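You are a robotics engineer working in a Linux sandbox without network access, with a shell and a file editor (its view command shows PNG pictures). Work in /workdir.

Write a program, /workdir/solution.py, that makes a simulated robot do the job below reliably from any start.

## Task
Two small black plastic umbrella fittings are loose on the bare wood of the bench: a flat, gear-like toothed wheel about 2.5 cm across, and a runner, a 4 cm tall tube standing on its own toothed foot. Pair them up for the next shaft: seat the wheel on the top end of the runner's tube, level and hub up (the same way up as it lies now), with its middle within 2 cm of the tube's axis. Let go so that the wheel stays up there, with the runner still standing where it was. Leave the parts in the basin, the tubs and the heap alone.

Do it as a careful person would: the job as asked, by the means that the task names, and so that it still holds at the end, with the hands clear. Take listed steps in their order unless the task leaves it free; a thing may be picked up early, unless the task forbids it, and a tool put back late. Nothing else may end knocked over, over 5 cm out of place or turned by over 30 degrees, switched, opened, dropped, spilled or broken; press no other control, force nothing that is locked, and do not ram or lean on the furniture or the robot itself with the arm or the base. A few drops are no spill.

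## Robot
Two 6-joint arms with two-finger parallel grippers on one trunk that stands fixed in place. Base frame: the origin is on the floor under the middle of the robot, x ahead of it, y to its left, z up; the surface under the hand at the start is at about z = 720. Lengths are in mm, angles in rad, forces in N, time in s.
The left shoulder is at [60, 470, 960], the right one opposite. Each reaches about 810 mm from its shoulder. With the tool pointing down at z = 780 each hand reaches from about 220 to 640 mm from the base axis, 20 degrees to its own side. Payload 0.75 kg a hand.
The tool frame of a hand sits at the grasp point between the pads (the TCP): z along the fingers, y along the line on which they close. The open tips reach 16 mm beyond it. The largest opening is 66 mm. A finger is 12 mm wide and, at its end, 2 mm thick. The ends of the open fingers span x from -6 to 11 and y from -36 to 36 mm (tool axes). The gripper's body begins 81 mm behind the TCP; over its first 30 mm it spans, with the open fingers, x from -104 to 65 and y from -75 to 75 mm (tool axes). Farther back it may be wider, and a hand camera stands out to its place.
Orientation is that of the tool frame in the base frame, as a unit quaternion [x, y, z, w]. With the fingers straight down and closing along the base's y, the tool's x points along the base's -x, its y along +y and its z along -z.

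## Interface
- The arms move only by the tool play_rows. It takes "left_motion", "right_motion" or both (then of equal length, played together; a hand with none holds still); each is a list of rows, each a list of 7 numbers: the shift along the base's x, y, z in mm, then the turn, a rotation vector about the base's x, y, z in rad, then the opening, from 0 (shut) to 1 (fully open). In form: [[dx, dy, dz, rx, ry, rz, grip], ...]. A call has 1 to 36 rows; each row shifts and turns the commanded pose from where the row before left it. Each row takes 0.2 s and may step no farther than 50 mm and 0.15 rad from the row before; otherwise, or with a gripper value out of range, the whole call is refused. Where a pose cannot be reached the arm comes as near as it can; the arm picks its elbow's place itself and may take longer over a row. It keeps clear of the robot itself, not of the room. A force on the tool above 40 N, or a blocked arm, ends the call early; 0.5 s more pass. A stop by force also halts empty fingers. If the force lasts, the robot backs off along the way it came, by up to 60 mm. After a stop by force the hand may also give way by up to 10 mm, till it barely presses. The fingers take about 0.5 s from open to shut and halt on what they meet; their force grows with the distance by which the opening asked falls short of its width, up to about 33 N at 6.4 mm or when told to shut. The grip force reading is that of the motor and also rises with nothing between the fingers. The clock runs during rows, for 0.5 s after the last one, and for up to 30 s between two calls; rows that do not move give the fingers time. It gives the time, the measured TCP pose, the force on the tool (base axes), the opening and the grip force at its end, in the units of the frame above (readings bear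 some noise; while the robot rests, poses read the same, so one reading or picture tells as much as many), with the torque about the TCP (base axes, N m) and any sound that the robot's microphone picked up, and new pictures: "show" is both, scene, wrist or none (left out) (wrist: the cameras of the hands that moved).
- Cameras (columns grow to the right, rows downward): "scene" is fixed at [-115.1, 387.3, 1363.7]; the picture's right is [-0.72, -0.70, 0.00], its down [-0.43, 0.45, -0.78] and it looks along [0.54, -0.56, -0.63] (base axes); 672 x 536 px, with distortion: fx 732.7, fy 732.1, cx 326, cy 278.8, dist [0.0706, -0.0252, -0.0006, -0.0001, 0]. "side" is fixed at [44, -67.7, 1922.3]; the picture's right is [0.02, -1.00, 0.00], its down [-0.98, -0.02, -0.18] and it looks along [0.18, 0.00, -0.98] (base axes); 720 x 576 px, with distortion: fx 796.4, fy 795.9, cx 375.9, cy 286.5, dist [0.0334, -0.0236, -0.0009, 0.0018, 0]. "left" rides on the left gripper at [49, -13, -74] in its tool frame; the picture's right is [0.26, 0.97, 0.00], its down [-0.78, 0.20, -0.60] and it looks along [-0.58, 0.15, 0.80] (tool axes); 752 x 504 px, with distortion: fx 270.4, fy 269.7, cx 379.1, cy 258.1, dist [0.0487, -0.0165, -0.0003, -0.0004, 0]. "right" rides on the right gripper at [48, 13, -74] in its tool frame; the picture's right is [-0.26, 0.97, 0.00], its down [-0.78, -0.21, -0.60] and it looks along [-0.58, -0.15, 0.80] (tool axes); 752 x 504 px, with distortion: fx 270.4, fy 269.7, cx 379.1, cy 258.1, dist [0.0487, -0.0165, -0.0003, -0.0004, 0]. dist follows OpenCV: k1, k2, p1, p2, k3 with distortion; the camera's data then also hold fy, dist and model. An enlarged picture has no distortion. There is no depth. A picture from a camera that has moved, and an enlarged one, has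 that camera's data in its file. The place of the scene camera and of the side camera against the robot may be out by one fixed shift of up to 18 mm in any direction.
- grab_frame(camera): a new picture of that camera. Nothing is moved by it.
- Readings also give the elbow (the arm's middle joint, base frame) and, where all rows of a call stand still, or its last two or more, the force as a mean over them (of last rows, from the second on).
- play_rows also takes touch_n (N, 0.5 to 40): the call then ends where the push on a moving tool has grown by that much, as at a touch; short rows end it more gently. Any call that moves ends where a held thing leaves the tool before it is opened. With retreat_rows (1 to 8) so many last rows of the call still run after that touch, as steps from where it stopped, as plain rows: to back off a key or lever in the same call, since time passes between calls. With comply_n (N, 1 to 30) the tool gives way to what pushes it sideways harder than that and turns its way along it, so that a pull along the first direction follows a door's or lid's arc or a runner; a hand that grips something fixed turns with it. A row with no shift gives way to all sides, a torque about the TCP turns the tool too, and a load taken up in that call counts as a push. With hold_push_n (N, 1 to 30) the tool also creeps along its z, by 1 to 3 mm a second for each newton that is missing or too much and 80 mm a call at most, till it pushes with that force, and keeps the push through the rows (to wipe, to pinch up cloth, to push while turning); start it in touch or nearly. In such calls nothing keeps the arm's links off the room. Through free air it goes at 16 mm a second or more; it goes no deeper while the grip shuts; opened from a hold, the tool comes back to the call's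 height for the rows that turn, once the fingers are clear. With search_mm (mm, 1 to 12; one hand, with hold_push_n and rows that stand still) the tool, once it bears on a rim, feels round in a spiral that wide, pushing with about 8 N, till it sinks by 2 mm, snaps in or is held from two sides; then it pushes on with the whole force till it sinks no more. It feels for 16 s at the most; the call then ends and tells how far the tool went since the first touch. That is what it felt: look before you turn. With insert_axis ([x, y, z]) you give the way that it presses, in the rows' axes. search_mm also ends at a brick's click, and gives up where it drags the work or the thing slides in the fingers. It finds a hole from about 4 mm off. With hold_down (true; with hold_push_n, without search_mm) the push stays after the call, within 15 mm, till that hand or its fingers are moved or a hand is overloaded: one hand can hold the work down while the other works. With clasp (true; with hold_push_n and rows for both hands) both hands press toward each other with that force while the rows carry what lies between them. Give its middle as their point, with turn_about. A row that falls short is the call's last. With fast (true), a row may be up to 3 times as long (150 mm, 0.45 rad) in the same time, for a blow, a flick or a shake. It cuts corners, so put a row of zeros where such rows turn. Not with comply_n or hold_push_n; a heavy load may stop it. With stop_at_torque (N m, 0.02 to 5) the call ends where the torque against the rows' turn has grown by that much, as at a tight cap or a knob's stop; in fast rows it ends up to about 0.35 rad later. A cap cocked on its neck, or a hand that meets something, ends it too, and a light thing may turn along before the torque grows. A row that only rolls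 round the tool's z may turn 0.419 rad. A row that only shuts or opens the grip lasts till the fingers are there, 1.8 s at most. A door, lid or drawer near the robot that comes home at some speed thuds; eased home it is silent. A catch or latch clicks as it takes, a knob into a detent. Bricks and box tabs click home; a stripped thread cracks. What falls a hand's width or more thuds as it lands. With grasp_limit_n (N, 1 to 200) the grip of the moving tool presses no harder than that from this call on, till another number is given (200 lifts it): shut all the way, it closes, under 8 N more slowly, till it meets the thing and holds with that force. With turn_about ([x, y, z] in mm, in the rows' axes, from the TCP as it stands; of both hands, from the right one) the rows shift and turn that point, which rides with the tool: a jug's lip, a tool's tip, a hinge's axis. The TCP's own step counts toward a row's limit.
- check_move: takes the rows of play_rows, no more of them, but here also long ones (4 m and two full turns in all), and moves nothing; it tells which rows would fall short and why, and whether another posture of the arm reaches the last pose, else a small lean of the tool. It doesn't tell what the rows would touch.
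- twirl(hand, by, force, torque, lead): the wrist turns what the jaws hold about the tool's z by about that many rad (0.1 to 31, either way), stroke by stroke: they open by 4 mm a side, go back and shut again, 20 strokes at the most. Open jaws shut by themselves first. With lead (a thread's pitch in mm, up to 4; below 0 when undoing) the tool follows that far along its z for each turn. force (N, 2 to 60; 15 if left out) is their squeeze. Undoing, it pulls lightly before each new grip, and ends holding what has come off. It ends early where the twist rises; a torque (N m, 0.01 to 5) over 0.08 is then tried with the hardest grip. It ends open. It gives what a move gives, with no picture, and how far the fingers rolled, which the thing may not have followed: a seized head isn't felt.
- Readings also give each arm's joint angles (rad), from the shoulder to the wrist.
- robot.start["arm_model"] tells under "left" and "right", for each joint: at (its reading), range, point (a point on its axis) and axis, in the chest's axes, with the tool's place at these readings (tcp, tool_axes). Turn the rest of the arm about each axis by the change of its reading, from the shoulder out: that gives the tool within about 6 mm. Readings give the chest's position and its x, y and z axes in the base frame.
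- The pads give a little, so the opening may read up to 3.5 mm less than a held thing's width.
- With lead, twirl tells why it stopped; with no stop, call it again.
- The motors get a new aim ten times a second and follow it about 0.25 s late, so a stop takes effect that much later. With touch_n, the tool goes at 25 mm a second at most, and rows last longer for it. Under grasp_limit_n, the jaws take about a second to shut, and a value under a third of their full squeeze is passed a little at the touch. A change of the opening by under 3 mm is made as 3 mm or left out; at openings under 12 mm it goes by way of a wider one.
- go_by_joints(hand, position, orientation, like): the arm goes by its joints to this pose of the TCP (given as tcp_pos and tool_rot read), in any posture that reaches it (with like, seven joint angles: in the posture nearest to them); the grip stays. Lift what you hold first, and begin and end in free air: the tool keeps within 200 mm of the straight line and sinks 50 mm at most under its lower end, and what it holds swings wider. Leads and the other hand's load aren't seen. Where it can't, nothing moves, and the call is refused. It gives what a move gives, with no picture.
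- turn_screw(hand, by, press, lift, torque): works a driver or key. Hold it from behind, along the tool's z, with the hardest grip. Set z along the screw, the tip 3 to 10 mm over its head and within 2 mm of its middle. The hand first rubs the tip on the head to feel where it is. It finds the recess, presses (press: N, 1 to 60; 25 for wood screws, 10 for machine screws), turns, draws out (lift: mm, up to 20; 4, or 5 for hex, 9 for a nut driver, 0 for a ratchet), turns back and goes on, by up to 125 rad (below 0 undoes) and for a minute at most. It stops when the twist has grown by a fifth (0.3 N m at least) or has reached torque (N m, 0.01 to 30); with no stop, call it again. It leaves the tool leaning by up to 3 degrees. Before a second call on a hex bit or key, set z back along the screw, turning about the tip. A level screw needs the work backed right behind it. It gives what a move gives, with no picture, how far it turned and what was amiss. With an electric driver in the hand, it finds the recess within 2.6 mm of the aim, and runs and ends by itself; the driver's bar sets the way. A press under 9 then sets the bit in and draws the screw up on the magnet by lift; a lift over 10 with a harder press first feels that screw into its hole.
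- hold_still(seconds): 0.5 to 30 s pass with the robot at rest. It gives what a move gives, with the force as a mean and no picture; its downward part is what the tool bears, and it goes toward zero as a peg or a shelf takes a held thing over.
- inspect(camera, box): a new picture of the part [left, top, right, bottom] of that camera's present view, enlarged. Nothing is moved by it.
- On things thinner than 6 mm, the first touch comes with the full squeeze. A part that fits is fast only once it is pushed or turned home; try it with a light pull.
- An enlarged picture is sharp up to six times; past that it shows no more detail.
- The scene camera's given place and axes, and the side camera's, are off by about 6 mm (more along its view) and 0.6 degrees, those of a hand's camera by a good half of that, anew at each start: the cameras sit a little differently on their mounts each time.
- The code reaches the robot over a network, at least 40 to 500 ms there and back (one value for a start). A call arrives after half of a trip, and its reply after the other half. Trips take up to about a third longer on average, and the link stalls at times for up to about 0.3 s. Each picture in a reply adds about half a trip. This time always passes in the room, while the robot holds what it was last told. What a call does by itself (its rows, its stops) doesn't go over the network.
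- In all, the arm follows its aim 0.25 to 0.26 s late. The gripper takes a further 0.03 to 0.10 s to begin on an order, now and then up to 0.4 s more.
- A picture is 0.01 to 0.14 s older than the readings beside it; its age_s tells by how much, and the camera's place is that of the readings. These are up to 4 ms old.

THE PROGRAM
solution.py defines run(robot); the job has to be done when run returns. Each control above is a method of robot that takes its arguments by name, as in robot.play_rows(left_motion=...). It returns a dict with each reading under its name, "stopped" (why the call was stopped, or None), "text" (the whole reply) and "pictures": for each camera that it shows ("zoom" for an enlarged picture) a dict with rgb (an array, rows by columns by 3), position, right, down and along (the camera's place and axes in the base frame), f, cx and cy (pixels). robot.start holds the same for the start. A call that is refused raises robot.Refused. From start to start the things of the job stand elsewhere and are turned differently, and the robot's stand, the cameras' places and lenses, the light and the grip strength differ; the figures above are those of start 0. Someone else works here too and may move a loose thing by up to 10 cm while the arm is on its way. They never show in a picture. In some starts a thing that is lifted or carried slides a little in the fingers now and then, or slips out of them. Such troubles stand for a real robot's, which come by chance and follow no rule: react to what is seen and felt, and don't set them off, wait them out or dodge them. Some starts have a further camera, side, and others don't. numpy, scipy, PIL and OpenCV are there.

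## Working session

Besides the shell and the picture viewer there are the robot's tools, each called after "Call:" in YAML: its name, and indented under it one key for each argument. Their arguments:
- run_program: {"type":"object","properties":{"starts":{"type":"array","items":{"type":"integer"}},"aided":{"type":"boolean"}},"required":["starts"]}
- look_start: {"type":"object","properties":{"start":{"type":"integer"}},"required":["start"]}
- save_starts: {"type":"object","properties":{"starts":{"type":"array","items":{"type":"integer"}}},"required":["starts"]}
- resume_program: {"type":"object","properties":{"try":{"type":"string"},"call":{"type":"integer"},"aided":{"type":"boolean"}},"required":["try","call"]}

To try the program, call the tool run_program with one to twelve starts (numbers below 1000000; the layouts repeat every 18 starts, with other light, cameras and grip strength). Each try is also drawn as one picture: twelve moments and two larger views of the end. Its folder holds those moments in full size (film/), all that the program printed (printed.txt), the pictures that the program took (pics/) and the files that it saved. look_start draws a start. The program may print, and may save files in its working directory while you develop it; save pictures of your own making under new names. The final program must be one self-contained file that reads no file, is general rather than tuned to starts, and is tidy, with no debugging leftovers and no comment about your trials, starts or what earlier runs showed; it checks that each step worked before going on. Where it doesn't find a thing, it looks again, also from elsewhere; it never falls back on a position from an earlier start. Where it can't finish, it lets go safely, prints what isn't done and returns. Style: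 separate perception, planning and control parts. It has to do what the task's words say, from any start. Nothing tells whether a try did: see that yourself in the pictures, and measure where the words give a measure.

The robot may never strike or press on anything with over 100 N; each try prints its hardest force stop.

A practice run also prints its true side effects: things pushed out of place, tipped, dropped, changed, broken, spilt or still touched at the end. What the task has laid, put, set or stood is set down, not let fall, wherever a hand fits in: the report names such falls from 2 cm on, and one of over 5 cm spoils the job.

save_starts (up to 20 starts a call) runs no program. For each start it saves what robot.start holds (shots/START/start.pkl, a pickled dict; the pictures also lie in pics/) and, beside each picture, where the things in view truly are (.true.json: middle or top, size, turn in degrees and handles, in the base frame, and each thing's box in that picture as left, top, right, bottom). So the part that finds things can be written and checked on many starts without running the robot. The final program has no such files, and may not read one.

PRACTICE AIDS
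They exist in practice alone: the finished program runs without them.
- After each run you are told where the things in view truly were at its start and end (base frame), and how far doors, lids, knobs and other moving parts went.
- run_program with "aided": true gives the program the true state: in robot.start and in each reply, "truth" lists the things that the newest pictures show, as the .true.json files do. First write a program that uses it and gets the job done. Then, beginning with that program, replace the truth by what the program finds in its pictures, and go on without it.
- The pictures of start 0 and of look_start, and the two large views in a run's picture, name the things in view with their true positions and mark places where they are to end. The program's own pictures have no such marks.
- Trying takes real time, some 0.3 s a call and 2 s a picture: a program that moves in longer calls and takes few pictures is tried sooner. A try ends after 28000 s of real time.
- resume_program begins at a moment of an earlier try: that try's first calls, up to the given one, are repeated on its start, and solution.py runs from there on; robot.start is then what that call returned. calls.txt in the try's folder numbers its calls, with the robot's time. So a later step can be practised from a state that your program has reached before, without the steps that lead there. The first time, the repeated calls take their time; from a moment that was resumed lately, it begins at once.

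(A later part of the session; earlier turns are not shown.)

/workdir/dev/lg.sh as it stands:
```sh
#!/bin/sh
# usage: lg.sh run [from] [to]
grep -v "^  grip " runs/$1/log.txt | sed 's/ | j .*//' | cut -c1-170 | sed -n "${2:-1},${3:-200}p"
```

Call:
run_program:
  starts: [48,49,50,51,52,53,54,55,56]

```text
start 48: the program ran to its end; ended at 50 s after 43 calls; force stops 0; side effects: none; picture: runs/020_start48/film.png
truly, at the start (base frame, mm): fallen notch middle [424.0, 80.0, 726.0], turned 111.0 degrees; upright runner in the heap middle [499.0, -180.0, 742.0], turned 51.0 degrees; umbrella rib middle [575.0, 33.0, 721.0], turned -90.0 degrees; umbrella rib middle [593.0, 29.0, 721.0], turned -90.0 degrees; umbrella rib middle [609.0, 25.0, 721.0], turned -90.0 degrees; umbrella rib middle [627.0, 33.0, 721.0], turned -90.0 degrees; umbrella rib middle [643.0, 29.0, 721.0], turned -90.0 degrees; umbrella rib middle [661.0, 25.0, 721.0], turned -90.0 degrees; stretcher middle [578.0, -111.0, 721.0], turned to 0.0 degrees (shut 0.0, open 165.0); spare end of the tie wire of the set middle [356.0, 352.0, 721.0], turned -175.0 degrees; spare end of the tie wire of the set middle [339.0, 350.0, 721.0], turned to -0.0 degrees (shut -130.0, open 130.0); spare end of the tie wire of the set middle [323.0, 349.0, 721.0], turned to -0.0 degrees (shut -130.0, open 130.0); umbrella rib middle [677.0, 33.0, 721.0], turned -90.0 degrees; stretcher middle [596.0, -115.0, 721.0], turned to 0.0 degrees (shut 0.0, open 165.0); stretcher middle [612.0, -119.0, 721.0], turned to 0.0 degrees (shut 0.0, open 165.0); umbrella rib middle [695.0, 29.0, 721.0], turned -90.0 degrees
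truly, at the end (base frame, mm): fallen notch middle [500.0, -180.0, 770.0], turned 118.0 degrees; upright runner in the heap middle [499.0, -180.0, 742.0], turned 51.0 degrees; spare end of the tie wire of the set middle [356.0, 352.0, 721.0], turned -175.0 degrees; spare end of the tie wire of the set middle [339.0, 350.0, 721.0], turned to -0.0 degrees (shut -130.0, open 130.0); spare end of the tie wire of the set middle [323.0, 349.0, 721.0], turned to -0.0 degrees (shut -130.0, open 130.0); threaded umbrella rib middle [358.0, 619.0, 722.0], turned 95.0 degrees; threaded umbrella rib middle [363.0, 620.0, 722.0], turned 95.0 degrees; threaded umbrella rib middle [353.0, 619.0, 722.0], turned 95.0 degrees; threaded umbrella rib middle [368.0, 620.0, 722.0], turned 95.0 degrees; threaded umbrella rib middle [373.0, 621.0, 722.0], turned 95.0 degrees; threaded umbrella rib middle [377.0, 621.0, 722.0], turned 95.0 degrees; threaded umbrella rib middle [382.0, 621.0, 722.0], turned 95.0 degrees; threaded umbrella rib middle [387.0, 622.0, 722.0], turned 95.0 degrees; handle of the blue end nippers middle [604.0, -543.0, 725.0], turned to 15.0 degrees (shut 0.0, open 15.0); blue end nippers middle [622.0, -550.0, 725.0], turned -118.0 degrees; yellow long-shanked nippers middle [475.0, 776.0, 725.0], turned -107.0 degrees
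truly, parts that move: stretcher turns from 0 (shut) to 165 (open) degrees: 0 at the start, 0 to 0 on the way, 0 at the end; spare end of the tie wire of the set turns from -130 (shut) to 130 (open) degrees: -0 at the start, -0 to -0 on the way, -0 at the end; spare end of the tie wire of the set turns from -130 (shut) to 130 (open) degrees: -0 at the start, -0 to -0 on the way, -0 at the end; stretcher turns from 0 (shut) to 165 (open) degrees: 0 at the start, 0 to 0 on the way, 0 at the end; stretcher turns from 0 (shut) to 165 (open) degrees: 0 at the start, 0 to 0 on the way, 0 at the end; handle of the blue end nippers turns from 0 (shut) to 15 (open) degrees: 15 at the start, 15 to 15 on the way, 15 at the end; stretcher turns from 0 (shut) to 165 (open) degrees: 0 at the start, 0 to 0 on the way, 0 at the end; tie wire of the set turns from -130 (shut) to 130 (open) degrees: 0 at the start, 0 to 0 on the way, 0 at the end
plan right tilt 30 cost 2.6 swivel 15 [421.2  73.9 720. ] lean 0 lt 30 [ 495.6 -183.   720. ] clutter 0
 seated? True [ 1.1 -1.1  0.4] 0.1 deg q 0.57 (flip 0.35) 0.52
 seated? True [ 1.   0.2 -0.8] 0.2 deg q 0.55 (flip 0.39) 0.48
The wheel is seated on the runner.
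calls 43 time 49.6

start 49: the program ran to its end; ended at 55 s after 42 calls; force stops 0; side effects: none; picture: runs/020_start49/film.png
truly, at the start (base frame, mm): fallen notch middle [504.0, 130.0, 726.0], turned -120.0 degrees; upright runner in the heap middle [376.0, -115.0, 742.0], turned -4.0 degrees; umbrella rib middle [525.0, 133.0, 721.0], turned -90.0 degrees; umbrella rib middle [543.0, 129.0, 721.0], turned -90.0 degrees; umbrella rib middle [559.0, 125.0, 721.0], turned -90.0 degrees; umbrella rib middle [577.0, 133.0, 721.0], turned -90.0 degrees; umbrella rib middle [593.0, 129.0, 721.0], turned -90.0 degrees; stretcher middle [528.0, -11.0, 721.0], turned to 0.0 degrees (shut 0.0, open 165.0); stretcher middle [546.0, -15.0, 721.0], turned to 0.0 degrees (shut 0.0, open 165.0); umbrella rib middle [611.0, 125.0, 721.0], turned -90.0 degrees; stretcher middle [562.0, -19.0, 721.0], turned to 0.0 degrees (shut 0.0, open 165.0); umbrella rib middle [627.0, 133.0, 721.0], turned -90.0 degrees; stretcher middle [580.0, -11.0, 721.0], turned to 0.0 degrees (shut 0.0, open 165.0); umbrella rib middle [645.0, 129.0, 721.0], turned -90.0 degrees; stretcher middle [596.0, -15.0, 721.0], turned to 0.0 degrees (shut 0.0, open 165.0); stretcher middle [614.0, -19.0, 721.0], turned to 0.0 degrees (shut 0.0, open 165.0)
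truly, at the end (base frame, mm): fallen notch middle [376.0, -115.0, 770.0], turned 176.0 degrees; upright runner in the heap middle [376.0, -115.0, 742.0], turned -4.0 degrees; spare end of the tie wire of the set middle [306.0, 452.0, 721.0], turned -175.0 degrees; spare end of the tie wire of the set middle [289.0, 450.0, 721.0], turned to -0.0 degrees (shut -130.0, open 130.0); spare end of the tie wire of the set middle [273.0, 449.0, 721.0], turned to -0.0 degrees (shut -130.0, open 130.0); handle of the blue end nippers middle [554.0, -443.0, 725.0], turned to 15.0 degrees (shut 0.0, open 15.0); blue end nippers middle [572.0, -450.0, 725.0], turned -118.0 degrees; long tie wire middle [526.0, -251.0, 720.0], turned to 0.0 degrees (shut -130.0, open 130.0); long tie wire middle [526.0, -245.0, 720.0], turned to 0.0 degrees (shut -130.0, open 130.0); long tie wire middle [526.0, -241.0, 720.0], turned to -0.0 degrees (shut -130.0, open 130.0); long tie wire middle [526.0, -235.0, 720.0], turned to 0.0 degrees (shut -130.0, open 130.0); long tie wire middle [526.0, -229.0, 720.0], turned to 0.0 degrees (shut -130.0, open 130.0); long tie wire middle [526.0, -225.0, 720.0], turned to -0.0 degrees (shut -130.0, open 130.0); spare end of the long tie wire middle [526.0, -214.0, 720.0], turned 91.0 degrees; long tie wire middle [546.0, -229.0, 720.0], turned to 0.0 degrees (shut -130.0, open 130.0); long tie wire middle [546.0, -225.0, 720.0], turned to -0.0 degrees (shut -130.0, open 130.0)
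truly, parts that move: stretcher turns from 0 (shut) to 165 (open) degrees: 0 at the start, 0 to 0 on the way, 0 at the end; stretcher turns from 0 (shut) to 165 (open) degrees: 0 at the start, 0 to 0 on the way, 0 at the end; stretcher turns from 0 (shut) to 165 (open) degrees: 0 at the start, 0 to 0 on the way, 0 at the end; stretcher turns from 0 (shut) to 165 (open) degrees: 0 at the start, 0 to 0 on the way, 0 at the end; stretcher turns from 0 (shut) to 165 (open) degrees: 0 at the start, 0 to 0 on the way, 0 at the end; stretcher turns from 0 (shut) to 165 (open) degrees: 0 at the start, 0 to 0 on the way, 0 at the end; spare end of the tie wire of the set turns from -130 (shut) to 130 (open) degrees: -0 at the start, -0 to -0 on the way, -0 at the end; spare end of the tie wire of the set turns from -130 (shut) to 130 (open) degrees: -0 at the start, -0 to -0 on the way, -0 at the end
plan left tilt 30 cost 0.3 swivel 45 [491.1 130.6 720. ] lean 0 lt 30 [ 361.4 -113.2  720. ] clutter 45
 seated? True [-0.3  0.2  0.4] 0.3 deg q 0.53 (flip 0.35) 0.48
 seated? True [-0.   1.3  1.4] 0.6 deg q 0.53 (flip 0.35) 0.45
The wheel is seated on the runner.
calls 42 time 54.3

start 50: the program ran to its end; ended at 62 s after 44 calls; force stops 0; side effects: none; picture: runs/020_start50/film.png
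truly, at the start (base frame, mm): fallen notch middle [473.0, 83.0, 726.0], turned 155.0 degrees; upright runner in the heap middle [366.0, 46.0, 742.0], turned 124.0 degrees; spare end of the tie wire of the set middle [306.0, 452.0, 721.0], turned -175.0 degrees; spare end of the tie wire of the set middle [289.0, 450.0, 721.0], turned to -0.0 degrees (shut -130.0, open 130.0); spare end of the tie wire of the set middle [273.0, 449.0, 721.0], turned to -0.0 degrees (shut -130.0, open 130.0); umbrella rib middle [525.0, 134.0, 721.0], turned -90.0 degrees; umbrella rib middle [543.0, 130.0, 721.0], turned -90.0 degrees; umbrella rib middle [559.0, 126.0, 721.0], turned -90.0 degrees; umbrella rib middle [577.0, 134.0, 721.0], turned -90.0 degrees; umbrella rib middle [593.0, 130.0, 721.0], turned -90.0 degrees; umbrella rib middle [611.0, 126.0, 721.0], turned -90.0 degrees; stretcher middle [528.0, -11.0, 721.0], turned to 0.0 degrees (shut 0.0, open 165.0); umbrella rib middle [627.0, 134.0, 721.0], turned -90.0 degrees; umbrella handle middle [687.0, 391.0, 732.0], turned -177.0 degrees; stretcher middle [546.0, -15.0, 721.0], turned to 0.0 degrees (shut 0.0, open 165.0); umbrella rib middle [645.0, 130.0, 721.0], turned -90.0 degrees
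truly, at the end (base frame, mm): fallen notch middle [366.0, 47.0, 770.0], turned 143.0 degrees; upright runner in the heap middle [366.0, 46.0, 742.0], turned 124.0 degrees; handle of the blue end nippers middle [554.0, -443.0, 725.0], turned to 15.0 degrees (shut 0.0, open 15.0); blue end nippers middle [572.0, -450.0, 725.0], turned -118.0 degrees; umbrella handle middle [687.0, 391.0, 732.0], turned -177.0 degrees; threaded umbrella rib middle [337.0, 722.0, 722.0], turned 95.0 degrees; threaded umbrella rib middle [332.0, 722.0, 722.0], turned 95.0 degrees; threaded umbrella rib middle [327.0, 721.0, 722.0], turned 95.0 degrees; threaded umbrella rib middle [322.0, 721.0, 722.0], turned 95.0 degrees; threaded umbrella rib middle [317.0, 720.0, 722.0], turned 95.0 degrees; threaded umbrella rib middle [313.0, 720.0, 722.0], turned 95.0 degrees; threaded umbrella rib middle [308.0, 719.0, 722.0], turned 95.0 degrees; threaded umbrella rib middle [303.0, 719.0, 722.0], turned 95.0 degrees; umbrella rib middle [525.0, 134.0, 721.0], turned -90.0 degrees; green tub middle [720.0, -390.0, 753.0], turned -90.0 degrees; umbrella rib middle [543.0, 130.0, 721.0], turned -90.0 degrees
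truly, parts that move: spare end of the tie wire of the set turns from -130 (shut) to 130 (open) degrees: -0 at the start, -0 to -0 on the way, -0 at the end; spare end of the tie wire of the set turns from -130 (shut) to 130 (open) degrees: -0 at the start, -0 to -0 on the way, -0 at the end; stretcher turns from 0 (shut) to 165 (open) degrees: 0 at the start, 0 to 0 on the way, 0 at the end; stretcher turns from 0 (shut) to 165 (open) degrees: 0 at the start, 0 to 0 on the way, 0 at the end; stretcher turns from 0 (shut) to 165 (open) degrees: 0 at the start, 0 to 0 on the way, 0 at the end; stretcher turns from 0 (shut) to 165 (open) degrees: 0 at the start, 0 to 0 on the way, 0 at the end; handle of the blue end nippers turns from 0 (shut) to 15 (open) degrees: 15 at the start, 15 to 15 on the way, 15 at the end; stretcher turns from 0 (shut) to 165 (open) degrees: 0 at the start, 0 to 0 on the way, 0 at the end
plan left tilt 18 cost 0.0 swivel -15 [477.6  80.  720. ] lean 0 lt 18 [368.8  42.  720. ] clutter 0
 seated? True [-0.6  0.6 -0.2] 0.1 deg q 0.55 (flip 0.39) 0.52
 seated? True [-0.6  0.8  0.8] 0.3 deg q 0.56 (flip 0.37) 0.46
The wheel is seated on the runner.
calls 44 time 61.6

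start 51: the program ran to its end; ended at 64 s after 52 calls; force stops 0; side effects: none; picture: runs/020_start51/film.png
truly, at the start (base frame, mm): fallen notch middle [304.0, -101.0, 726.0], turned 64.0 degrees; upright runner in the heap middle [338.0, -154.0, 742.0], turned 139.0 degrees; umbrella rib middle [475.0, 33.0, 721.0], turned -90.0 degrees; umbrella rib middle [493.0, 29.0, 721.0], turned -90.0 degrees; umbrella rib middle [509.0, 25.0, 721.0], turned -90.0 degrees; umbrella rib middle [527.0, 33.0, 721.0], turned -90.0 degrees; umbrella rib middle [543.0, 29.0, 721.0], turned -90.0 degrees; stretcher middle [478.0, -111.0, 721.0], turned to 0.0 degrees (shut 0.0, open 165.0); umbrella rib middle [561.0, 25.0, 721.0], turned -90.0 degrees; stretcher middle [496.0, -115.0, 721.0], turned to 0.0 degrees (shut 0.0, open 165.0); umbrella rib middle [577.0, 33.0, 721.0], turned -90.0 degrees; stretcher middle [512.0, -119.0, 721.0], turned to 0.0 degrees (shut 0.0, open 165.0); stretcher middle [530.0, -111.0, 721.0], turned to 0.0 degrees (shut 0.0, open 165.0); umbrella rib middle [595.0, 29.0, 721.0], turned -90.0 degrees; stretcher middle [546.0, -115.0, 721.0], turned to 0.0 degrees (shut 0.0, open 165.0); stretcher middle [564.0, -119.0, 721.0], turned to 0.0 degrees (shut 0.0, open 165.0)
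truly, at the end (base frame, mm): fallen notch middle [338.0, -153.0, 770.0], turned 58.0 degrees; upright runner in the heap middle [338.0, -154.0, 742.0], turned 139.0 degrees; spare end of the tie wire of the set middle [385.0, 363.0, 721.0], turned to -0.0 degrees (shut -130.0, open 130.0); spare end of the tie wire of the set middle [369.0, 361.0, 721.0], turned to -0.0 degrees (shut -130.0, open 130.0); handle of the blue end nippers middle [504.0, -543.0, 725.0], turned to 15.0 degrees (shut 0.0, open 15.0); blue end nippers middle [522.0, -550.0, 725.0], turned -118.0 degrees; threaded umbrella rib middle [287.0, 622.0, 722.0], turned 95.0 degrees; threaded umbrella rib middle [282.0, 621.0, 722.0], turned 95.0 degrees; threaded umbrella rib middle [277.0, 621.0, 722.0], turned 95.0 degrees; threaded umbrella rib middle [273.0, 621.0, 722.0], turned 95.0 degrees; threaded umbrella rib middle [268.0, 620.0, 722.0], turned 95.0 degrees; threaded umbrella rib middle [263.0, 620.0, 722.0], turned 95.0 degrees; threaded umbrella rib middle [258.0, 619.0, 722.0], turned 95.0 degrees; threaded umbrella rib middle [253.0, 619.0, 722.0], turned 95.0 degrees; green tub middle [670.0, -490.0, 753.0], turned -90.0 degrees; umbrella handle middle [637.0, 290.0, 732.0], turned -177.0 degrees
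truly, parts that move: stretcher turns from 0 (shut) to 165 (open) degrees: 0 at the start, 0 to 0 on the way, 0 at the end; stretcher turns from 0 (shut) to 165 (open) degrees: 0 at the start, 0 to 0 on the way, 0 at the end; stretcher turns from 0 (shut) to 165 (open) degrees: 0 at the start, 0 to 0 on the way, 0 at the end; stretcher turns from 0 (shut) to 165 (open) degrees: 0 at the start, 0 to 0 on the way, 0 at the end; stretcher turns from 0 (shut) to 165 (open) degrees: 0 at the start, 0 to 0 on the way, 0 at the end; stretcher turns from 0 (shut) to 165 (open) degrees: 0 at the start, 0 to 0 on the way, 0 at the end; spare end of the tie wire of the set turns from -130 (shut) to 130 (open) degrees: -0 at the start, -0 to -0 on the way, -0 at the end; spare end of the tie wire of the set turns from -130 (shut) to 130 (open) degrees: -0 at the start, -0 to -0 on the way, -0 at the end
plan right tilt 18 cost 0.9 swivel -60 [ 319.  -102.8  720. ] lean 0 lt 18 [ 354.2 -155.8  720. ] clutter 0
 seated? True [-0.3  1.   0.5] 0.3 deg q 0.58 (flip 0.38) 0.52
 seated? True [-0.1  0.9  0.4] 0.4 deg q 0.54 (flip 0.35) 0.45
The wheel is seated on the runner.
calls 52 time 63.3

start 52: the program ran to its end; ended at 56 s after 43 calls; force stops 0; side effects: none; picture: runs/020_start52/film.png
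truly, at the start (base frame, mm): fallen notch middle [372.0, -25.0, 726.0], turned -59.0 degrees; upright runner in the heap middle [503.0, -149.0, 742.0], turned 97.0 degrees; umbrella rib middle [525.0, 134.0, 721.0], turned -90.0 degrees; stretcher middle [528.0, -11.0, 721.0], turned to 0.0 degrees (shut 0.0, open 165.0); umbrella rib middle [543.0, 130.0, 721.0], turned -90.0 degrees; umbrella rib middle [559.0, 126.0, 721.0], turned -90.0 degrees; stretcher middle [546.0, -15.0, 721.0], turned to 0.0 degrees (shut 0.0, open 165.0); stretcher middle [562.0, -19.0, 721.0], turned to 0.0 degrees (shut 0.0, open 165.0); umbrella rib middle [577.0, 134.0, 721.0], turned -90.0 degrees; stretcher middle [580.0, -11.0, 721.0], turned to 0.0 degrees (shut 0.0, open 165.0); umbrella rib middle [593.0, 130.0, 721.0], turned -90.0 degrees; stretcher middle [596.0, -15.0, 721.0], turned to 0.0 degrees (shut 0.0, open 165.0); umbrella rib middle [611.0, 126.0, 721.0], turned -90.0 degrees; spare end of the long tie wire middle [526.0, -214.0, 720.0], turned 91.0 degrees; handle of the blue end nippers middle [554.0, -443.0, 725.0], turned to 15.0 degrees (shut 0.0, open 15.0); spare end of the long tie wire middle [525.0, -196.0, 720.0], turned to -0.0 degrees (shut -130.0, open 130.0)
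truly, at the end (base frame, mm): fallen notch middle [503.0, -148.0, 770.0], turned -48.0 degrees; upright runner in the heap middle [503.0, -149.0, 742.0], turned 97.0 degrees; spare end of the tie wire of the set middle [402.0, 460.0, 721.0], turned 5.0 degrees; spare end of the tie wire of the set middle [419.0, 461.0, 721.0], turned to -0.0 degrees (shut -130.0, open 130.0); handle of the blue end nippers middle [554.0, -443.0, 725.0], turned to 15.0 degrees (shut 0.0, open 15.0); blue end nippers middle [572.0, -450.0, 725.0], turned -118.0 degrees; spare end of the long tie wire middle [526.0, -214.0, 720.0], turned 91.0 degrees; spare end of the long tie wire middle [525.0, -196.0, 720.0], turned to -0.0 degrees (shut -130.0, open 130.0); spare end of the long tie wire middle [525.0, -179.0, 720.0], turned to 0.0 degrees (shut -130.0, open 130.0); threaded umbrella rib middle [337.0, 722.0, 722.0], turned 95.0 degrees; threaded umbrella rib middle [332.0, 722.0, 722.0], turned 95.0 degrees; umbrella rib middle [525.0, 134.0, 721.0], turned -90.0 degrees; green tub middle [720.0, -390.0, 753.0], turned -90.0 degrees; umbrella rib middle [543.0, 130.0, 721.0], turned -90.0 degrees; yellow tub middle [720.0, -520.0, 753.0], turned -90.0 degrees; umbrella rib middle [559.0, 126.0, 721.0], turned -90.0 degrees
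truly, parts that move: stretcher turns from 0 (shut) to 165 (open) degrees: 0 at the start, 0 to 0 on the way, 0 at the end; stretcher turns from 0 (shut) to 165 (open) degrees: 0 at the start, 0 to 0 on the way, 0 at the end; stretcher turns from 0 (shut) to 165 (open) degrees: 0 at the start, 0 to 0 on the way, 0 at the end; stretcher turns from 0 (shut) to 165 (open) degrees: 0 at the start, 0 to 0 on the way, 0 at the end; stretcher turns from 0 (shut) to 165 (open) degrees: 0 at the start, 0 to 0 on the way, 0 at the end; handle of the blue end nippers turns from 0 (shut) to 15 (open) degrees: 15 at the start, 15 to 15 on the way, 15 at the end; spare end of the long tie wire turns from -130 (shut) to 130 (open) degrees: -0 at the start, -0 to -0 on the way, -0 at the end; spare end of the tie wire of the set turns from -130 (shut) to 130 (open) degrees: -0 at the start, -0 to -0 on the way, -0 at the end
plan right tilt 18 cost 0.1 swivel -30 [373.5 -16.9 720. ] lean 0 lt 18 [ 505.1 -143.1  720. ] clutter 0
 seated? True [0.6 1.  0.1] 0.5 deg q 0.53 (flip 0.37) 0.47
 seated? True [1.2 0.3 0.5] 0.2 deg q 0.56 (flip 0.38) 0.48
The wheel is seated on the runner.
calls 43 time 55.3

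start 53: the program ran to its end; ended at 61 s after 42 calls; force stops 0; side effects: none; picture: runs/020_start53/film.png
truly, at the start (base frame, mm): fallen notch middle [283.0, 33.0, 726.0], turned -89.0 degrees; upright runner in the heap middle [402.0, -157.0, 742.0], turned -5.0 degrees; spare end of the long tie wire middle [497.0, -361.0, 720.0], turned -89.0 degrees; spare end of the long tie wire middle [477.0, -361.0, 720.0], turned -89.0 degrees; spare end of the long tie wire middle [497.0, -379.0, 720.0], turned to 0.0 degrees (shut -130.0, open 130.0); spare end of the long tie wire middle [477.0, -379.0, 720.0], turned to 0.0 degrees (shut -130.0, open 130.0); spare end of the long tie wire middle [495.0, -264.0, 720.0], turned 91.0 degrees; spare end of the long tie wire middle [475.0, -264.0, 720.0], turned 91.0 degrees; spare end of the long tie wire middle [515.0, -264.0, 720.0], turned 91.0 degrees; spare end of the long tie wire middle [497.0, -396.0, 720.0], turned to 0.0 degrees (shut -130.0, open 130.0); spare end of the long tie wire middle [477.0, -396.0, 720.0], turned to 0.0 degrees (shut -130.0, open 130.0); spare end of the long tie wire middle [495.0, -246.0, 720.0], turned to -0.0 degrees (shut -130.0, open 130.0); spare end of the long tie wire middle [475.0, -246.0, 720.0], turned to -0.0 degrees (shut -130.0, open 130.0); spare end of the long tie wire middle [515.0, -246.0, 720.0], turned to -0.0 degrees (shut -130.0, open 130.0); spare end of the long tie wire middle [495.0, -229.0, 720.0], turned to 0.0 degrees (shut -130.0, open 130.0); spare end of the long tie wire middle [475.0, -229.0, 720.0], turned to 0.0 degrees (shut -130.0, open 130.0)
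truly, at the end (base frame, mm): fallen notch middle [401.0, -157.0, 770.0], turned -110.0 degrees; upright runner in the heap middle [402.0, -157.0, 742.0], turned -5.0 degrees; spare end of the tie wire of the set middle [256.0, 402.0, 721.0], turned -175.0 degrees; handle of the blue end nippers middle [504.0, -493.0, 725.0], turned to 15.0 degrees (shut 0.0, open 15.0); spare end of the tie wire of the set middle [239.0, 400.0, 721.0], turned to -0.0 degrees (shut -130.0, open 130.0); spare end of the tie wire of the set middle [223.0, 399.0, 721.0], turned to -0.0 degrees (shut -130.0, open 130.0); blue end nippers middle [522.0, -500.0, 725.0], turned -118.0 degrees; umbrella handle middle [637.0, 340.0, 732.0], turned -177.0 degrees; threaded umbrella rib middle [287.0, 672.0, 722.0], turned 95.0 degrees; threaded umbrella rib middle [282.0, 671.0, 722.0], turned 95.0 degrees; green tub middle [670.0, -440.0, 753.0], turned -90.0 degrees; threaded umbrella rib middle [277.0, 671.0, 722.0], turned 95.0 degrees; threaded umbrella rib middle [273.0, 671.0, 722.0], turned 95.0 degrees; threaded umbrella rib middle [268.0, 670.0, 722.0], turned 95.0 degrees; threaded umbrella rib middle [263.0, 670.0, 722.0], turned 95.0 degrees; threaded umbrella rib middle [258.0, 669.0, 722.0], turned 95.0 degrees
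truly, parts that move: spare end of the long tie wire turns from -130 (shut) to 130 (open) degrees: 0 at the start, 0 to 0 on the way, 0 at the end; spare end of the long tie wire turns from -130 (shut) to 130 (open) degrees: 0 at the start, 0 to 0 on the way, 0 at the end; spare end of the long tie wire turns from -130 (shut) to 130 (open) degrees: 0 at the start, 0 to 0 on the way, 0 at the end; spare end of the long tie wire turns from -130 (shut) to 130 (open) degrees: 0 at the start, 0 to 0 on the way, 0 at the end; spare end of the long tie wire turns from -130 (shut) to 130 (open) degrees: -0 at the start, -0 to -0 on the way, -0 at the end; spare end of the long tie wire turns from -130 (shut) to 130 (open) degrees: -0 at the start, -0 to -0 on the way, -0 at the end; spare end of the long tie wire turns from -130 (shut) to 130 (open) degrees: -0 at the start, -0 to -0 on the way, -0 at the end; spare end of the long tie wire turns from -130 (shut) to 130 (open) degrees: 0 at the start, 0 to 0 on the way, 0 at the end
plan right tilt 30 cost 1.1 swivel 60 [261.5  39.  720. ] lean 0 lt 30 [ 386. -156.  720.] clutter 0
 seated? True [-0.6  0.5  0.1] 0.5 deg q 0.58 (flip 0.37) 0.56
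 seated? True [-0.9  2.  -1.4] 0.8 deg q 0.55 (flip 0.38) 0.47
The wheel is seated on the runner.
calls 42 time 60.4

start 54: the program ran to its end; ended at 57 s after 48 calls; force stops 0; side effects: none; picture: runs/020_start54/film.png
truly, at the start (base frame, mm): fallen notch middle [248.0, 31.0, 726.0], turned 15.0 degrees; upright runner in the heap middle [370.0, -78.0, 742.0], turned 119.0 degrees; spare end of the long tie wire middle [475.0, -229.0, 720.0], turned to 0.0 degrees (shut -130.0, open 130.0); spare end of the long tie wire middle [475.0, -246.0, 720.0], turned to -0.0 degrees (shut -130.0, open 130.0); spare end of the long tie wire middle [495.0, -229.0, 720.0], turned to 0.0 degrees (shut -130.0, open 130.0); spare end of the long tie wire middle [475.0, -264.0, 720.0], turned 91.0 degrees; spare end of the long tie wire middle [495.0, -264.0, 720.0], turned 91.0 degrees; stretcher middle [478.0, -61.0, 721.0], turned to 0.0 degrees (shut 0.0, open 165.0); umbrella rib middle [475.0, 83.0, 721.0], turned -90.0 degrees; stretcher middle [496.0, -65.0, 721.0], turned to 0.0 degrees (shut 0.0, open 165.0); stretcher middle [512.0, -69.0, 721.0], turned to 0.0 degrees (shut 0.0, open 165.0); umbrella rib middle [493.0, 79.0, 721.0], turned -90.0 degrees; umbrella rib middle [509.0, 75.0, 721.0], turned -90.0 degrees; stretcher middle [530.0, -61.0, 721.0], turned to 0.0 degrees (shut 0.0, open 165.0); umbrella rib middle [527.0, 83.0, 721.0], turned -90.0 degrees; stretcher middle [546.0, -65.0, 721.0], turned to 0.0 degrees (shut 0.0, open 165.0)
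truly, at the end (base frame, mm): fallen notch middle [370.0, -78.0, 770.0], turned -33.0 degrees; upright runner in the heap middle [370.0, -78.0, 742.0], turned 119.0 degrees; spare end of the tie wire of the set middle [256.0, 402.0, 721.0], turned -175.0 degrees; handle of the blue end nippers middle [504.0, -493.0, 725.0], turned to 15.0 degrees (shut 0.0, open 15.0); spare end of the tie wire of the set middle [239.0, 400.0, 721.0], turned to -0.0 degrees (shut -130.0, open 130.0); spare end of the tie wire of the set middle [223.0, 399.0, 721.0], turned to -0.0 degrees (shut -130.0, open 130.0); blue end nippers middle [522.0, -500.0, 725.0], turned -118.0 degrees; spare end of the long tie wire middle [475.0, -264.0, 720.0], turned 91.0 degrees; spare end of the long tie wire middle [495.0, -264.0, 720.0], turned 91.0 degrees; spare end of the long tie wire middle [475.0, -246.0, 720.0], turned to -0.0 degrees (shut -130.0, open 130.0); spare end of the long tie wire middle [475.0, -229.0, 720.0], turned to 0.0 degrees (shut -130.0, open 130.0); spare end of the long tie wire middle [495.0, -229.0, 720.0], turned to 0.0 degrees (shut -130.0, open 130.0); umbrella handle middle [637.0, 340.0, 732.0], turned -177.0 degrees; threaded umbrella rib middle [287.0, 672.0, 722.0], turned 95.0 degrees; threaded umbrella rib middle [282.0, 671.0, 722.0], turned 95.0 degrees; green tub middle [670.0, -440.0, 753.0], turned -90.0 degrees
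truly, parts that move: spare end of the long tie wire turns from -130 (shut) to 130 (open) degrees: 0 at the start, 0 to 0 on the way, 0 at the end; spare end of the long tie wire turns from -130 (shut) to 130 (open) degrees: -0 at the start, -0 to -0 on the way, -0 at the end; spare end of the long tie wire turns from -130 (shut) to 130 (open) degrees: 0 at the start, 0 to 0 on the way, 0 at the end; stretcher turns from 0 (shut) to 165 (open) degrees: 0 at the start, 0 to 0 on the way, 0 at the end; stretcher turns from 0 (shut) to 165 (open) degrees: 0 at the start, 0 to 0 on the way, 0 at the end; stretcher turns from 0 (shut) to 165 (open) degrees: 0 at the start, 0 to 0 on the way, 0 at the end; stretcher turns from 0 (shut) to 165 (open) degrees: 0 at the start, 0 to 0 on the way, 0 at the end; stretcher turns from 0 (shut) to 165 (open) degrees: 0 at the start, 0 to 0 on the way, 0 at the end
plan right tilt 30 cost 2.0 swivel 75 [243.3  26.9 720. ] lean 0 lt 30 [365.2 -81.2 720. ] clutter 10
 seated? True [-0.3 -0.1  0.2] 0.0 deg q 0.56 (flip 0.34) 0.52
 seated? True [ 1.8 -1.3 -2.6] 0.5 deg q 0.58 (flip 0.41) 0.48
The wheel is seated on the runner.
calls 48 time 56.6

start 55: the program ran to its end; ended at 52 s after 44 calls; force stops 0; side effects: none; picture: runs/020_start55/film.png
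truly, at the start (base frame, mm): fallen notch middle [309.0, 212.0, 726.0], turned -18.0 degrees; upright runner in the heap middle [364.0, 74.0, 742.0], turned 75.0 degrees; stretcher middle [478.0, -11.0, 721.0], turned to 0.0 degrees (shut 0.0, open 165.0); stretcher middle [496.0, -15.0, 721.0], turned to 0.0 degrees (shut 0.0, open 165.0); stretcher middle [512.0, -19.0, 721.0], turned to 0.0 degrees (shut 0.0, open 165.0); umbrella rib middle [475.0, 134.0, 721.0], turned -90.0 degrees; stretcher middle [530.0, -11.0, 721.0], turned to 0.0 degrees (shut 0.0, open 165.0); umbrella rib middle [493.0, 130.0, 721.0], turned -90.0 degrees; stretcher middle [546.0, -15.0, 721.0], turned to 0.0 degrees (shut 0.0, open 165.0); umbrella rib middle [509.0, 126.0, 721.0], turned -90.0 degrees; umbrella handle middle [637.0, 391.0, 732.0], turned -177.0 degrees; stretcher middle [564.0, -19.0, 721.0], turned to 0.0 degrees (shut 0.0, open 165.0); umbrella rib middle [527.0, 134.0, 721.0], turned -90.0 degrees; umbrella rib middle [543.0, 130.0, 721.0], turned -90.0 degrees; stretcher middle [580.0, -11.0, 721.0], turned to 0.0 degrees (shut 0.0, open 165.0); umbrella rib middle [561.0, 126.0, 721.0], turned -90.0 degrees
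truly, at the end (base frame, mm): fallen notch middle [364.0, 73.0, 770.0], turned 22.0 degrees; upright runner in the heap middle [364.0, 74.0, 742.0], turned 75.0 degrees; handle of the blue end nippers middle [504.0, -443.0, 725.0], turned to 15.0 degrees (shut 0.0, open 15.0); blue end nippers middle [522.0, -450.0, 725.0], turned -118.0 degrees; umbrella handle middle [637.0, 391.0, 732.0], turned -177.0 degrees; green tub middle [670.0, -390.0, 753.0], turned -90.0 degrees; yellow tub middle [670.0, -520.0, 753.0], turned -90.0 degrees; umbrella rib middle [475.0, 134.0, 721.0], turned -90.0 degrees; umbrella rib middle [493.0, 130.0, 721.0], turned -90.0 degrees; umbrella rib middle [509.0, 126.0, 721.0], turned -90.0 degrees; threaded umbrella rib middle [287.0, 722.0, 722.0], turned 95.0 degrees; umbrella rib middle [527.0, 134.0, 721.0], turned -90.0 degrees; threaded umbrella rib middle [282.0, 722.0, 722.0], turned 95.0 degrees; threaded umbrella rib middle [277.0, 721.0, 722.0], turned 95.0 degrees; threaded umbrella rib middle [272.0, 721.0, 722.0], turned 95.0 degrees; threaded umbrella rib middle [267.0, 720.0, 722.0], turned 95.0 degrees
truly, parts that move: stretcher turns from 0 (shut) to 165 (open) degrees: 0 at the start, 0 to 0 on the way, 0 at the end; stretcher turns from 0 (shut) to 165 (open) degrees: 0 at the start, 0 to 0 on the way, 0 at the end; stretcher turns from 0 (shut) to 165 (open) degrees: 0 at the start, 0 to 0 on the way, 0 at the end; stretcher turns from 0 (shut) to 165 (open) degrees: 0 at the start, 0 to 0 on the way, 0 at the end; stretcher turns from 0 (shut) to 165 (open) degrees: 0 at the start, 0 to 0 on the way, 0 at the end; stretcher turns from 0 (shut) to 165 (open) degrees: 0 at the start, 0 to 0 on the way, 0 at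 the end; stretcher turns from 0 (shut) to 165 (open) degrees: 0 at the start, 0 to 0 on the way, 0 at the end; handle of the blue end nippers turns from 0 (shut) to 15 (open) degrees: 15 at the start, 15 to 15 on the way, 15 at the end
plan left tilt 18 cost 1.2 swivel -75 [296.2 201.  720. ] lean 0 lt 18 [353.1  57.5 720. ] clutter 0
 seated? True [ 0.3 -0.8  0.1] 0.3 deg q 0.58 (flip 0.38) 0.51
 seated? True [ 0.3 -0.6  0.8] 0.3 deg q 0.54 (flip 0.35) 0.45
The wheel is seated on the runner.
calls 44 time 51.5

start 56: the program ran to its end; ended at 54 s after 55 calls; force stops 0; side effects: none; picture: runs/020_start56/film.png
truly, at the start (base frame, mm): fallen notch middle [454.0, 1.0, 726.0], turned 168.0 degrees; upright runner in the heap middle [488.0, -56.0, 742.0], turned 125.0 degrees; spare end of the long tie wire middle [525.0, -229.0, 720.0], turned to 0.0 degrees (shut -130.0, open 130.0); spare end of the long tie wire middle [545.0, -246.0, 720.0], turned to -0.0 degrees (shut -130.0, open 130.0); spare end of the long tie wire middle [545.0, -229.0, 720.0], turned to 0.0 degrees (shut -130.0, open 130.0); spare end of the long tie wire middle [565.0, -246.0, 720.0], turned to -0.0 degrees (shut -130.0, open 130.0); spare end of the long tie wire middle [565.0, -229.0, 720.0], turned to 0.0 degrees (shut -130.0, open 130.0); stretcher middle [528.0, -61.0, 721.0], turned to 0.0 degrees (shut 0.0, open 165.0); stretcher middle [546.0, -65.0, 721.0], turned to 0.0 degrees (shut 0.0, open 165.0); umbrella rib middle [525.0, 83.0, 721.0], turned -90.0 degrees; stretcher middle [562.0, -69.0, 721.0], turned to 0.0 degrees (shut 0.0, open 165.0); umbrella rib middle [543.0, 79.0, 721.0], turned -90.0 degrees; stretcher middle [580.0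, -61.0, 721.0], turned to 0.0 degrees (shut 0.0, open 165.0); stretcher middle [596.0, -65.0, 721.0], turned to 0.0 degrees (shut 0.0, open 165.0); umbrella rib middle [559.0, 75.0, 721.0], turned -90.0 degrees; handle of the blue end nippers middle [554.0, -493.0, 725.0], turned to 15.0 degrees (shut 0.0, open 15.0)
truly, at the end (base frame, mm): fallen notch middle [491.0, 3.0, 770.0], turned -167.0 degrees; upright runner in the heap middle [490.0, 2.0, 742.0], turned 124.0 degrees; spare end of the tie wire of the set middle [306.0, 402.0, 721.0], turned -175.0 degrees; spare end of the tie wire of the set middle [289.0, 400.0, 721.0], turned to -0.0 degrees (shut -130.0, open 130.0); spare end of the tie wire of the set middle [273.0, 399.0, 721.0], turned to -0.0 degrees (shut -130.0, open 130.0); handle of the blue end nippers middle [554.0, -493.0, 725.0], turned to 15.0 degrees (shut 0.0, open 15.0); blue end nippers middle [572.0, -500.0, 725.0], turned -118.0 degrees; spare end of the long tie wire middle [545.0, -246.0, 720.0], turned to -0.0 degrees (shut -130.0, open 130.0); spare end of the long tie wire middle [525.0, -229.0, 720.0], turned to 0.0 degrees (shut -130.0, open 130.0); spare end of the long tie wire middle [545.0, -229.0, 720.0], turned to 0.0 degrees (shut -130.0, open 130.0); spare end of the long tie wire middle [565.0, -246.0, 720.0], turned to -0.0 degrees (shut -130.0, open 130.0); threaded umbrella rib middle [337.0, 672.0, 722.0], turned 95.0 degrees; threaded umbrella rib middle [332.0, 671.0, 722.0], turned 95.0 degrees; threaded umbrella rib middle [327.0, 671.0, 722.0], turned 95.0 degrees; threaded umbrella rib middle [323.0, 671.0, 722.0], turned 95.0 degrees; threaded umbrella rib middle [318.0, 670.0, 722.0], turned 95.0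 degrees
truly, parts that move: spare end of the long tie wire turns from -130 (shut) to 130 (open) degrees: 0 at the start, 0 to 0 on the way, 0 at the end; spare end of the long tie wire turns from -130 (shut) to 130 (open) degrees: -0 at the start, -0 to -0 on the way, -0 at the end; spare end of the long tie wire turns from -130 (shut) to 130 (open) degrees: 0 at the start, 0 to 0 on the way, 0 at the end; spare end of the long tie wire turns from -130 (shut) to 130 (open) degrees: -0 at the start, -0 to -0 on the way, -0 at the end; spare end of the long tie wire turns from -130 (shut) to 130 (open) degrees: 0 at the start, 0 to 0 on the way, 0 at the end; stretcher turns from 0 (shut) to 165 (open) degrees: 0 at the start, 0 to 0 on the way, 0 at the end; stretcher turns from 0 (shut) to 165 (open) degrees: 0 at the start, 0 to 0 on the way, 0 at the end; stretcher turns from 0 (shut) to 165 (open) degrees: 0 at the start, 0 to 0 on the way, 0 at the end
plan right tilt 24 cost 1.9 swivel -30 [447.3  -0.8 720. ] lean 0 lt 24 [481.1 -59.7 720. ] clutter 0
 seated? True [1.8 0.4 0.1] 0.3 deg q 0.56 (flip 0.35) 0.51
 seated? True [ 1.6  0.4 -0.2] 0.2 deg q 0.58 (flip 0.38) 0.48
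The wheel is seated on the runner.
calls 55 time 54.3
```

```bash
cd /workdir; dev/lg.sh 020_start56 1 70 | cut -c1-140
```

```text
 sweep left to [380. 420. 940.] n 13 miss [ 0.6  0.5 15.4] [0.3 1.7 0.1]
 sweep right to [ 380. -420.  940.] n 9 miss [ 2.2  2.4 16.7] [-0.2  1.6  0.2]
  [0] find_ runner q 0.55 at [486.  -56.9 726.2] d [3.8 2.8 6.2] lean 0.4 px/mm 5.6 0.2s
  [1] fit_e wheel q 0.36 at [467.6 -66.6 702.9] d [-18.5  -9.6 -23.3] lean 0.4 px/mm 5.3 0.1s
  [2] find_ runner q 0.27 at [472.1   7.7 748.8] d [23.9  8.9 28.8] lean 0.1 px/mm 5.4 0.3s
  [3] find_ wheel q 0.56 at [451.7   0.7 725.3] d [3.5 1.9 5.3] lean 0.2 px/mm 5.2 0.2s
  [4] fit_e wheel q 0.39 at [456.9   2.5 740.4] d [5.2 1.8 6.1] lean 179.7 px/mm 5.3 0.1s
  [5] fit_e wheel q 0.39 at [456.9   2.5 740.4] d [5.2 1.8 6.1] lean 179.7 px/mm 5.3 0.1s
  [6] fit_e runner q 0.27 at [472.1   7.7 748.9] d [20.3  7.  23.6] lean 0.2 px/mm 5.4 0.1s
plan right tilt 24 cost 1.9 swivel -30 [447.3  -0.8 720. ] lean 0 lt 24 [481.1 -59.7 720. ] clutter 0
 sweep right to [428.6  -7.8 807.8] n 20 miss [-1.3 -4.7 14.9] [-0.9  0.7 -0.1]
 calib True [-1.5  3.8  0.2] [ 0.1 -0.1 -0. ]
 grip call 11 t 16.7 [(65.9, 0.0), (35.0, 0.0)]
  [7] fit_e wheel q 0.57 at [449.5  -5.5 713.7] d [ 2.1 -4.7 -6.3] lean 6.1 px/mm 9.6 0.1s
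  [8] find_ runner q 0.51 at [487.3 -73.1 716.2] d [ 2.8 -1.1 -3.8] lean 1.0 px/mm 4.8 0.2s
  [9] fit_e wheel q 0.35 at [493.7 -75.7 710.3] d [ 6.4 -2.6 -5.9] lean 0.7 px/mm 4.6 0.1s
 move [ 19.2  -5.9 -36.1] [ 5.   5.4 -0. ] -> miss [-1.6 -1.3 -6. ] [-0.4  0.5 -0.1]
  [10] fit_e wheel q 0.56 at [461.7 -10.1 719.7] d [2.8 2.1 3.7] lean 0.9 px/mm 10.2 0.1s
  [11] find_ runner q 0.47 at [496.5 -12.4 720.5] d [-0.3  0.1  0.5] lean 0.4 px/mm 4.8 0.3s
  [12] fit_e wheel q 0.33 at [502.2 -11.7 716.5] d [ 5.6  0.7 -4. ] lean 0.2 px/mm 4.6 0.1s
 move [ 14.1   7.7 -25.1] [ 0.  -1.   0.1] -> miss [3.3 1.8 4.6] [ 0.7 -0.6  0. ]
  [13] fit_e wheel q 0.55 at [460.7  -8.2 719.5] d [-0.   1.5  0.1] lean 0.5 px/mm 10.3 0.1s
 move [ -3.6  -0.5 -13.2] [-0.4  0.1 -0.1] -> miss [0.2 1.5 2.5] [ 0.2 -0.5 -0.1]
  [14] fit_e wheel q 0.53 at [460.4  -9.2 719.7] d [ 0.  -0.8  0.1] lean 0.1 px/mm 10.5 0.1s
 move [-0.2 -2.3 -8.3] [-0.2  0.4  0.1] -> miss [-1.1 -0.4 -1. ] [-0.   0.3 -0.2]
  [15] fit_e wheel q 0.52 at [460.8  -9.4 720. ] d [ 0.4 -0.2  0.4] lean 0.1 px/mm 10.7 0.1s
 move [ 1.5  0.3 -1.9] [-0.1 -0.2  0.2] -> miss [-0.3  0.4  0.5] [-0.1 -0.1  0.3]
  [16] fit_e wheel q 0.52 at [460.5  -9.3 719.8] d [-0.4  0.1 -0.2] lean 0.1 px/mm 10.7 0.1s
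 grip call 27 t 29.3 [(65.9, 0.1), (23.2, 19.5)]
  [17] track wheel q 0.51 at [460.3  -8.1 719.9] d [-0.4  0.   0.1] lean 0.2 px/mm 10.7 0.1s
 move [ 0.   0.  67.2] [-0.  0. -0.] -> miss [ 2.1  1.6 -3.7] [-0.5  0.5 -0.1]
 sweep right to [496.  -13.1 807.5] n 7 miss [-4.2 -1.5 15.2] [-0.6  0.7  0.1]
  [18] track wheel q 0.52 at [492.6 -14.  803.8] d [ 0.1  0.1 -0.2] lean 0.9 px/mm 10.6 0.1s
  [19] fit_e runner q 0.09 at [503.8  -8.9 715.1] d [ 6.9  3.4 -5.7] lean 0.7 px/mm 6.5 0.1s
  [20] find_ runner q 0.55 at [497.7  -4.  723.5] d [0.8 8.4 2.6] lean 0.3 px/mm 6.8 0.2s
  [21] fit_e wheel q 0.36 at [501.1  -1.4 717. ] d [ 3.4  2.6 -6.5] lean 0.6 px/mm 6.5 0.1s
 move [  4.8   9.2 -19.5] [ 1.  -0.7 -0.1] -> miss [ 0.2 -0.5  0.1] [-0.1 -0.3 -0.1]
  [22] track wheel q 0.53 at [497.9  -5.1 784.4] d [0. 0. 0.] lean 0.3 px/mm 10.7 0.1s
  [23] fit_e runner q 0.53 at [497.4  -5.  723.6] d [-0.2 -0.4  0.1] lean 0.0 px/mm 6.8 0.1s
 move [ -0.4   0.1 -12.6] [0.1 0.3 0. ] -> miss [-3.7 -1.3 -4.4] [-0.1  0.6  0. ]
  [24] track wheel q 0.52 at [493.5  -6.3 767.4] d [-0.  -0.   0.1] lean 0.5 px/mm 10.7 0.1s
  [25] fit_e runner q 0.51 at [497.7  -5.3 724.1] d [ 0.3 -0.4  0.5] lean 0.3 px/mm 6.8 0.1s
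 move [0.  0.  8.6] [-0. -0.  0.] -> miss [4.  3.  4.9] [ 0.2 -0.5  0.2]
  [26] track wheel q 0.52 at [497.7  -3.2 780.9] d [-0.  0. -0.] lean 0.3 px/mm 10.6 0.1s
  [27] fit_e runner q 0.52 at [497.6  -4.7 723.7] d [-0.2  0.4 -0.4] lean 0.2 px/mm 6.8 0.1s
 move [ -0.1  -1.7 -10.1] [-0. -0.  0.] -> miss [ 0.1 -0.7 -1.6] [-0.2 -0.  -0.2]
  [28] track wheel q 0.51 at [497.7  -5.7 769.2] d [ 0.  0. -0.] lean 0.2 px/mm 10.7 0.1s
  [29] fit_e runner q 0.51 at [497.8  -4.9 723.7] d [0.3 0.1 0. ] lean 0.3 px/mm 6.7 0.1s
 move [ 0.4  1.1 -2.3] [-0.1  0.3  0. ] -> miss [1.2 0.9 1.5] [ 0.2 -0.3 -0. ]
  [30] track wheel q 0.51 at [499.4  -3.6 768.4] d [ 0.  0. -0.] lean 0.4 px/mm 10.7 0.1s
  [31] fit_e runner q 0.50 at [497.9  -4.2 723.8] d [-0.2  0.4  0. ] lean 0.1 px/mm 6.7 0.1s
 move [-1.3 -0.6 -1.5] [-0.2  0.4  0. ] -> miss [0.8 0.9 1.2] [ 0.2 -0.1  0. ]
  [32] track wheel q 0.51 at [498.8  -3.3 768.1] d [-0. -0.  0.] lean 0.3 px/mm 10.7 0.1s
  [33] fit_e runner q 0.50 at [497.9  -4.2 723.8] d [-0.1  0.   0. ] lean 0.1 px/mm 6.7 0.1s
 grip call 51 t 46.9 [(65.9, 0.0), (36.1, 0.0)]
 move [ 0.  0. 25.] [-0. -0. -0.] -> miss [3.5 4.4 6.4] [ 0.6 -0.4  0.2]
  [34] track wheel q 0.56 at [498.6  -2.5 766.7] d [-0.5 -0.3  2.3] lean 0.6 px/mm 6.5 0.1s
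  [35] fit_e wheel q 0.35 at [498.   -3.  776.8] d [-0.6 -0.4  1. ] lean 175.0 px/mm 6.9 0.0s
  [36] fit_e runner q 0.51 at [497.5  -3.6 723.7] d [-1.7 -1.3  2.2] lean 0.4 px/mm 5.6 0.1s
 seated? True [1.8 0.4 0.1] 0.3 deg q 0.56 (flip 0.35) 0.51
 sweep right to [ 380. -420.  940.] n 21 miss [ 0.7  2.5 15.7] [-0.1  1.4  0.1]
  [37] track wheel q 0.58 at [489.3   2.5 768.7] d [7.3 2.9 9.1] lean 0.1 px/mm 4.4 0.1s
  [38] fit_e wheel q 0.38 at [491.2   3.2 780. ] d [1.9 0.7 2.3] lean 178.1 px/mm 4.4 0.0s
  [39] fit_e runner q 0.48 at [488.1   1.5 726. ] d [6.1 1.9 9.3] lean 0.2 px/mm 4.2 0.1s
 seated? True [ 1.6  0.4 -0.2] 0.2 deg q 0.58 (flip 0.38) 0.48
The wheel is seated on the runner.
calls 55 time 54.3
```

```bash
cd /workdir; for r in runs/020_* runs/013_* runs/016_*; do echo -n "$r:"; ls $r/pics | grep -c side; done | tr '\n' ' '; echo; ls shots; for s in shots/*; do echo -n "$s:$(ls $s/pics | grep -c side) "; done; ls runs/020_start48/pics | head
```

```text
runs/020_start48:2 runs/020_start49:2 runs/020_start50:2 runs/020_start51:2 runs/020_start52:2 runs/020_start53:2 runs/020_start54:2 runs/020_start55:2 runs/020_start56:2 runs/013_start36:2 runs/013_start37:2 runs/013_start38:2 runs/013_start39:18 runs/013_start40:2 runs/013_start41:2 runs/013_start42:2 runs/013_start43:2 runs/013_start44:2 runs/013_start45:4 runs/013_start46:2 runs/013_start47:2 runs/016_start31:2 runs/016_start39:2 runs/016_start40:2 runs/016_start44:2 
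0
1
10
11
12
13
14
15
16
17
2
3
4
5
6
7
8
9
shots/0:3 shots/1:3 shots/10:3 shots/11:3 shots/12:3 shots/13:3 shots/14:3 shots/15:3 shots/16:3 shots/17:3 shots/2:3 shots/3:3 shots/4:3 shots/5:3 shots/6:3 shots/7:3 shots/8:3 shots/9:3 000_left.json
000_left.png
000_right.json
000_right.png
000_scene.json
000_scene.png
000_side.json
000_side.png
006_scene.json
006_scene.png
```

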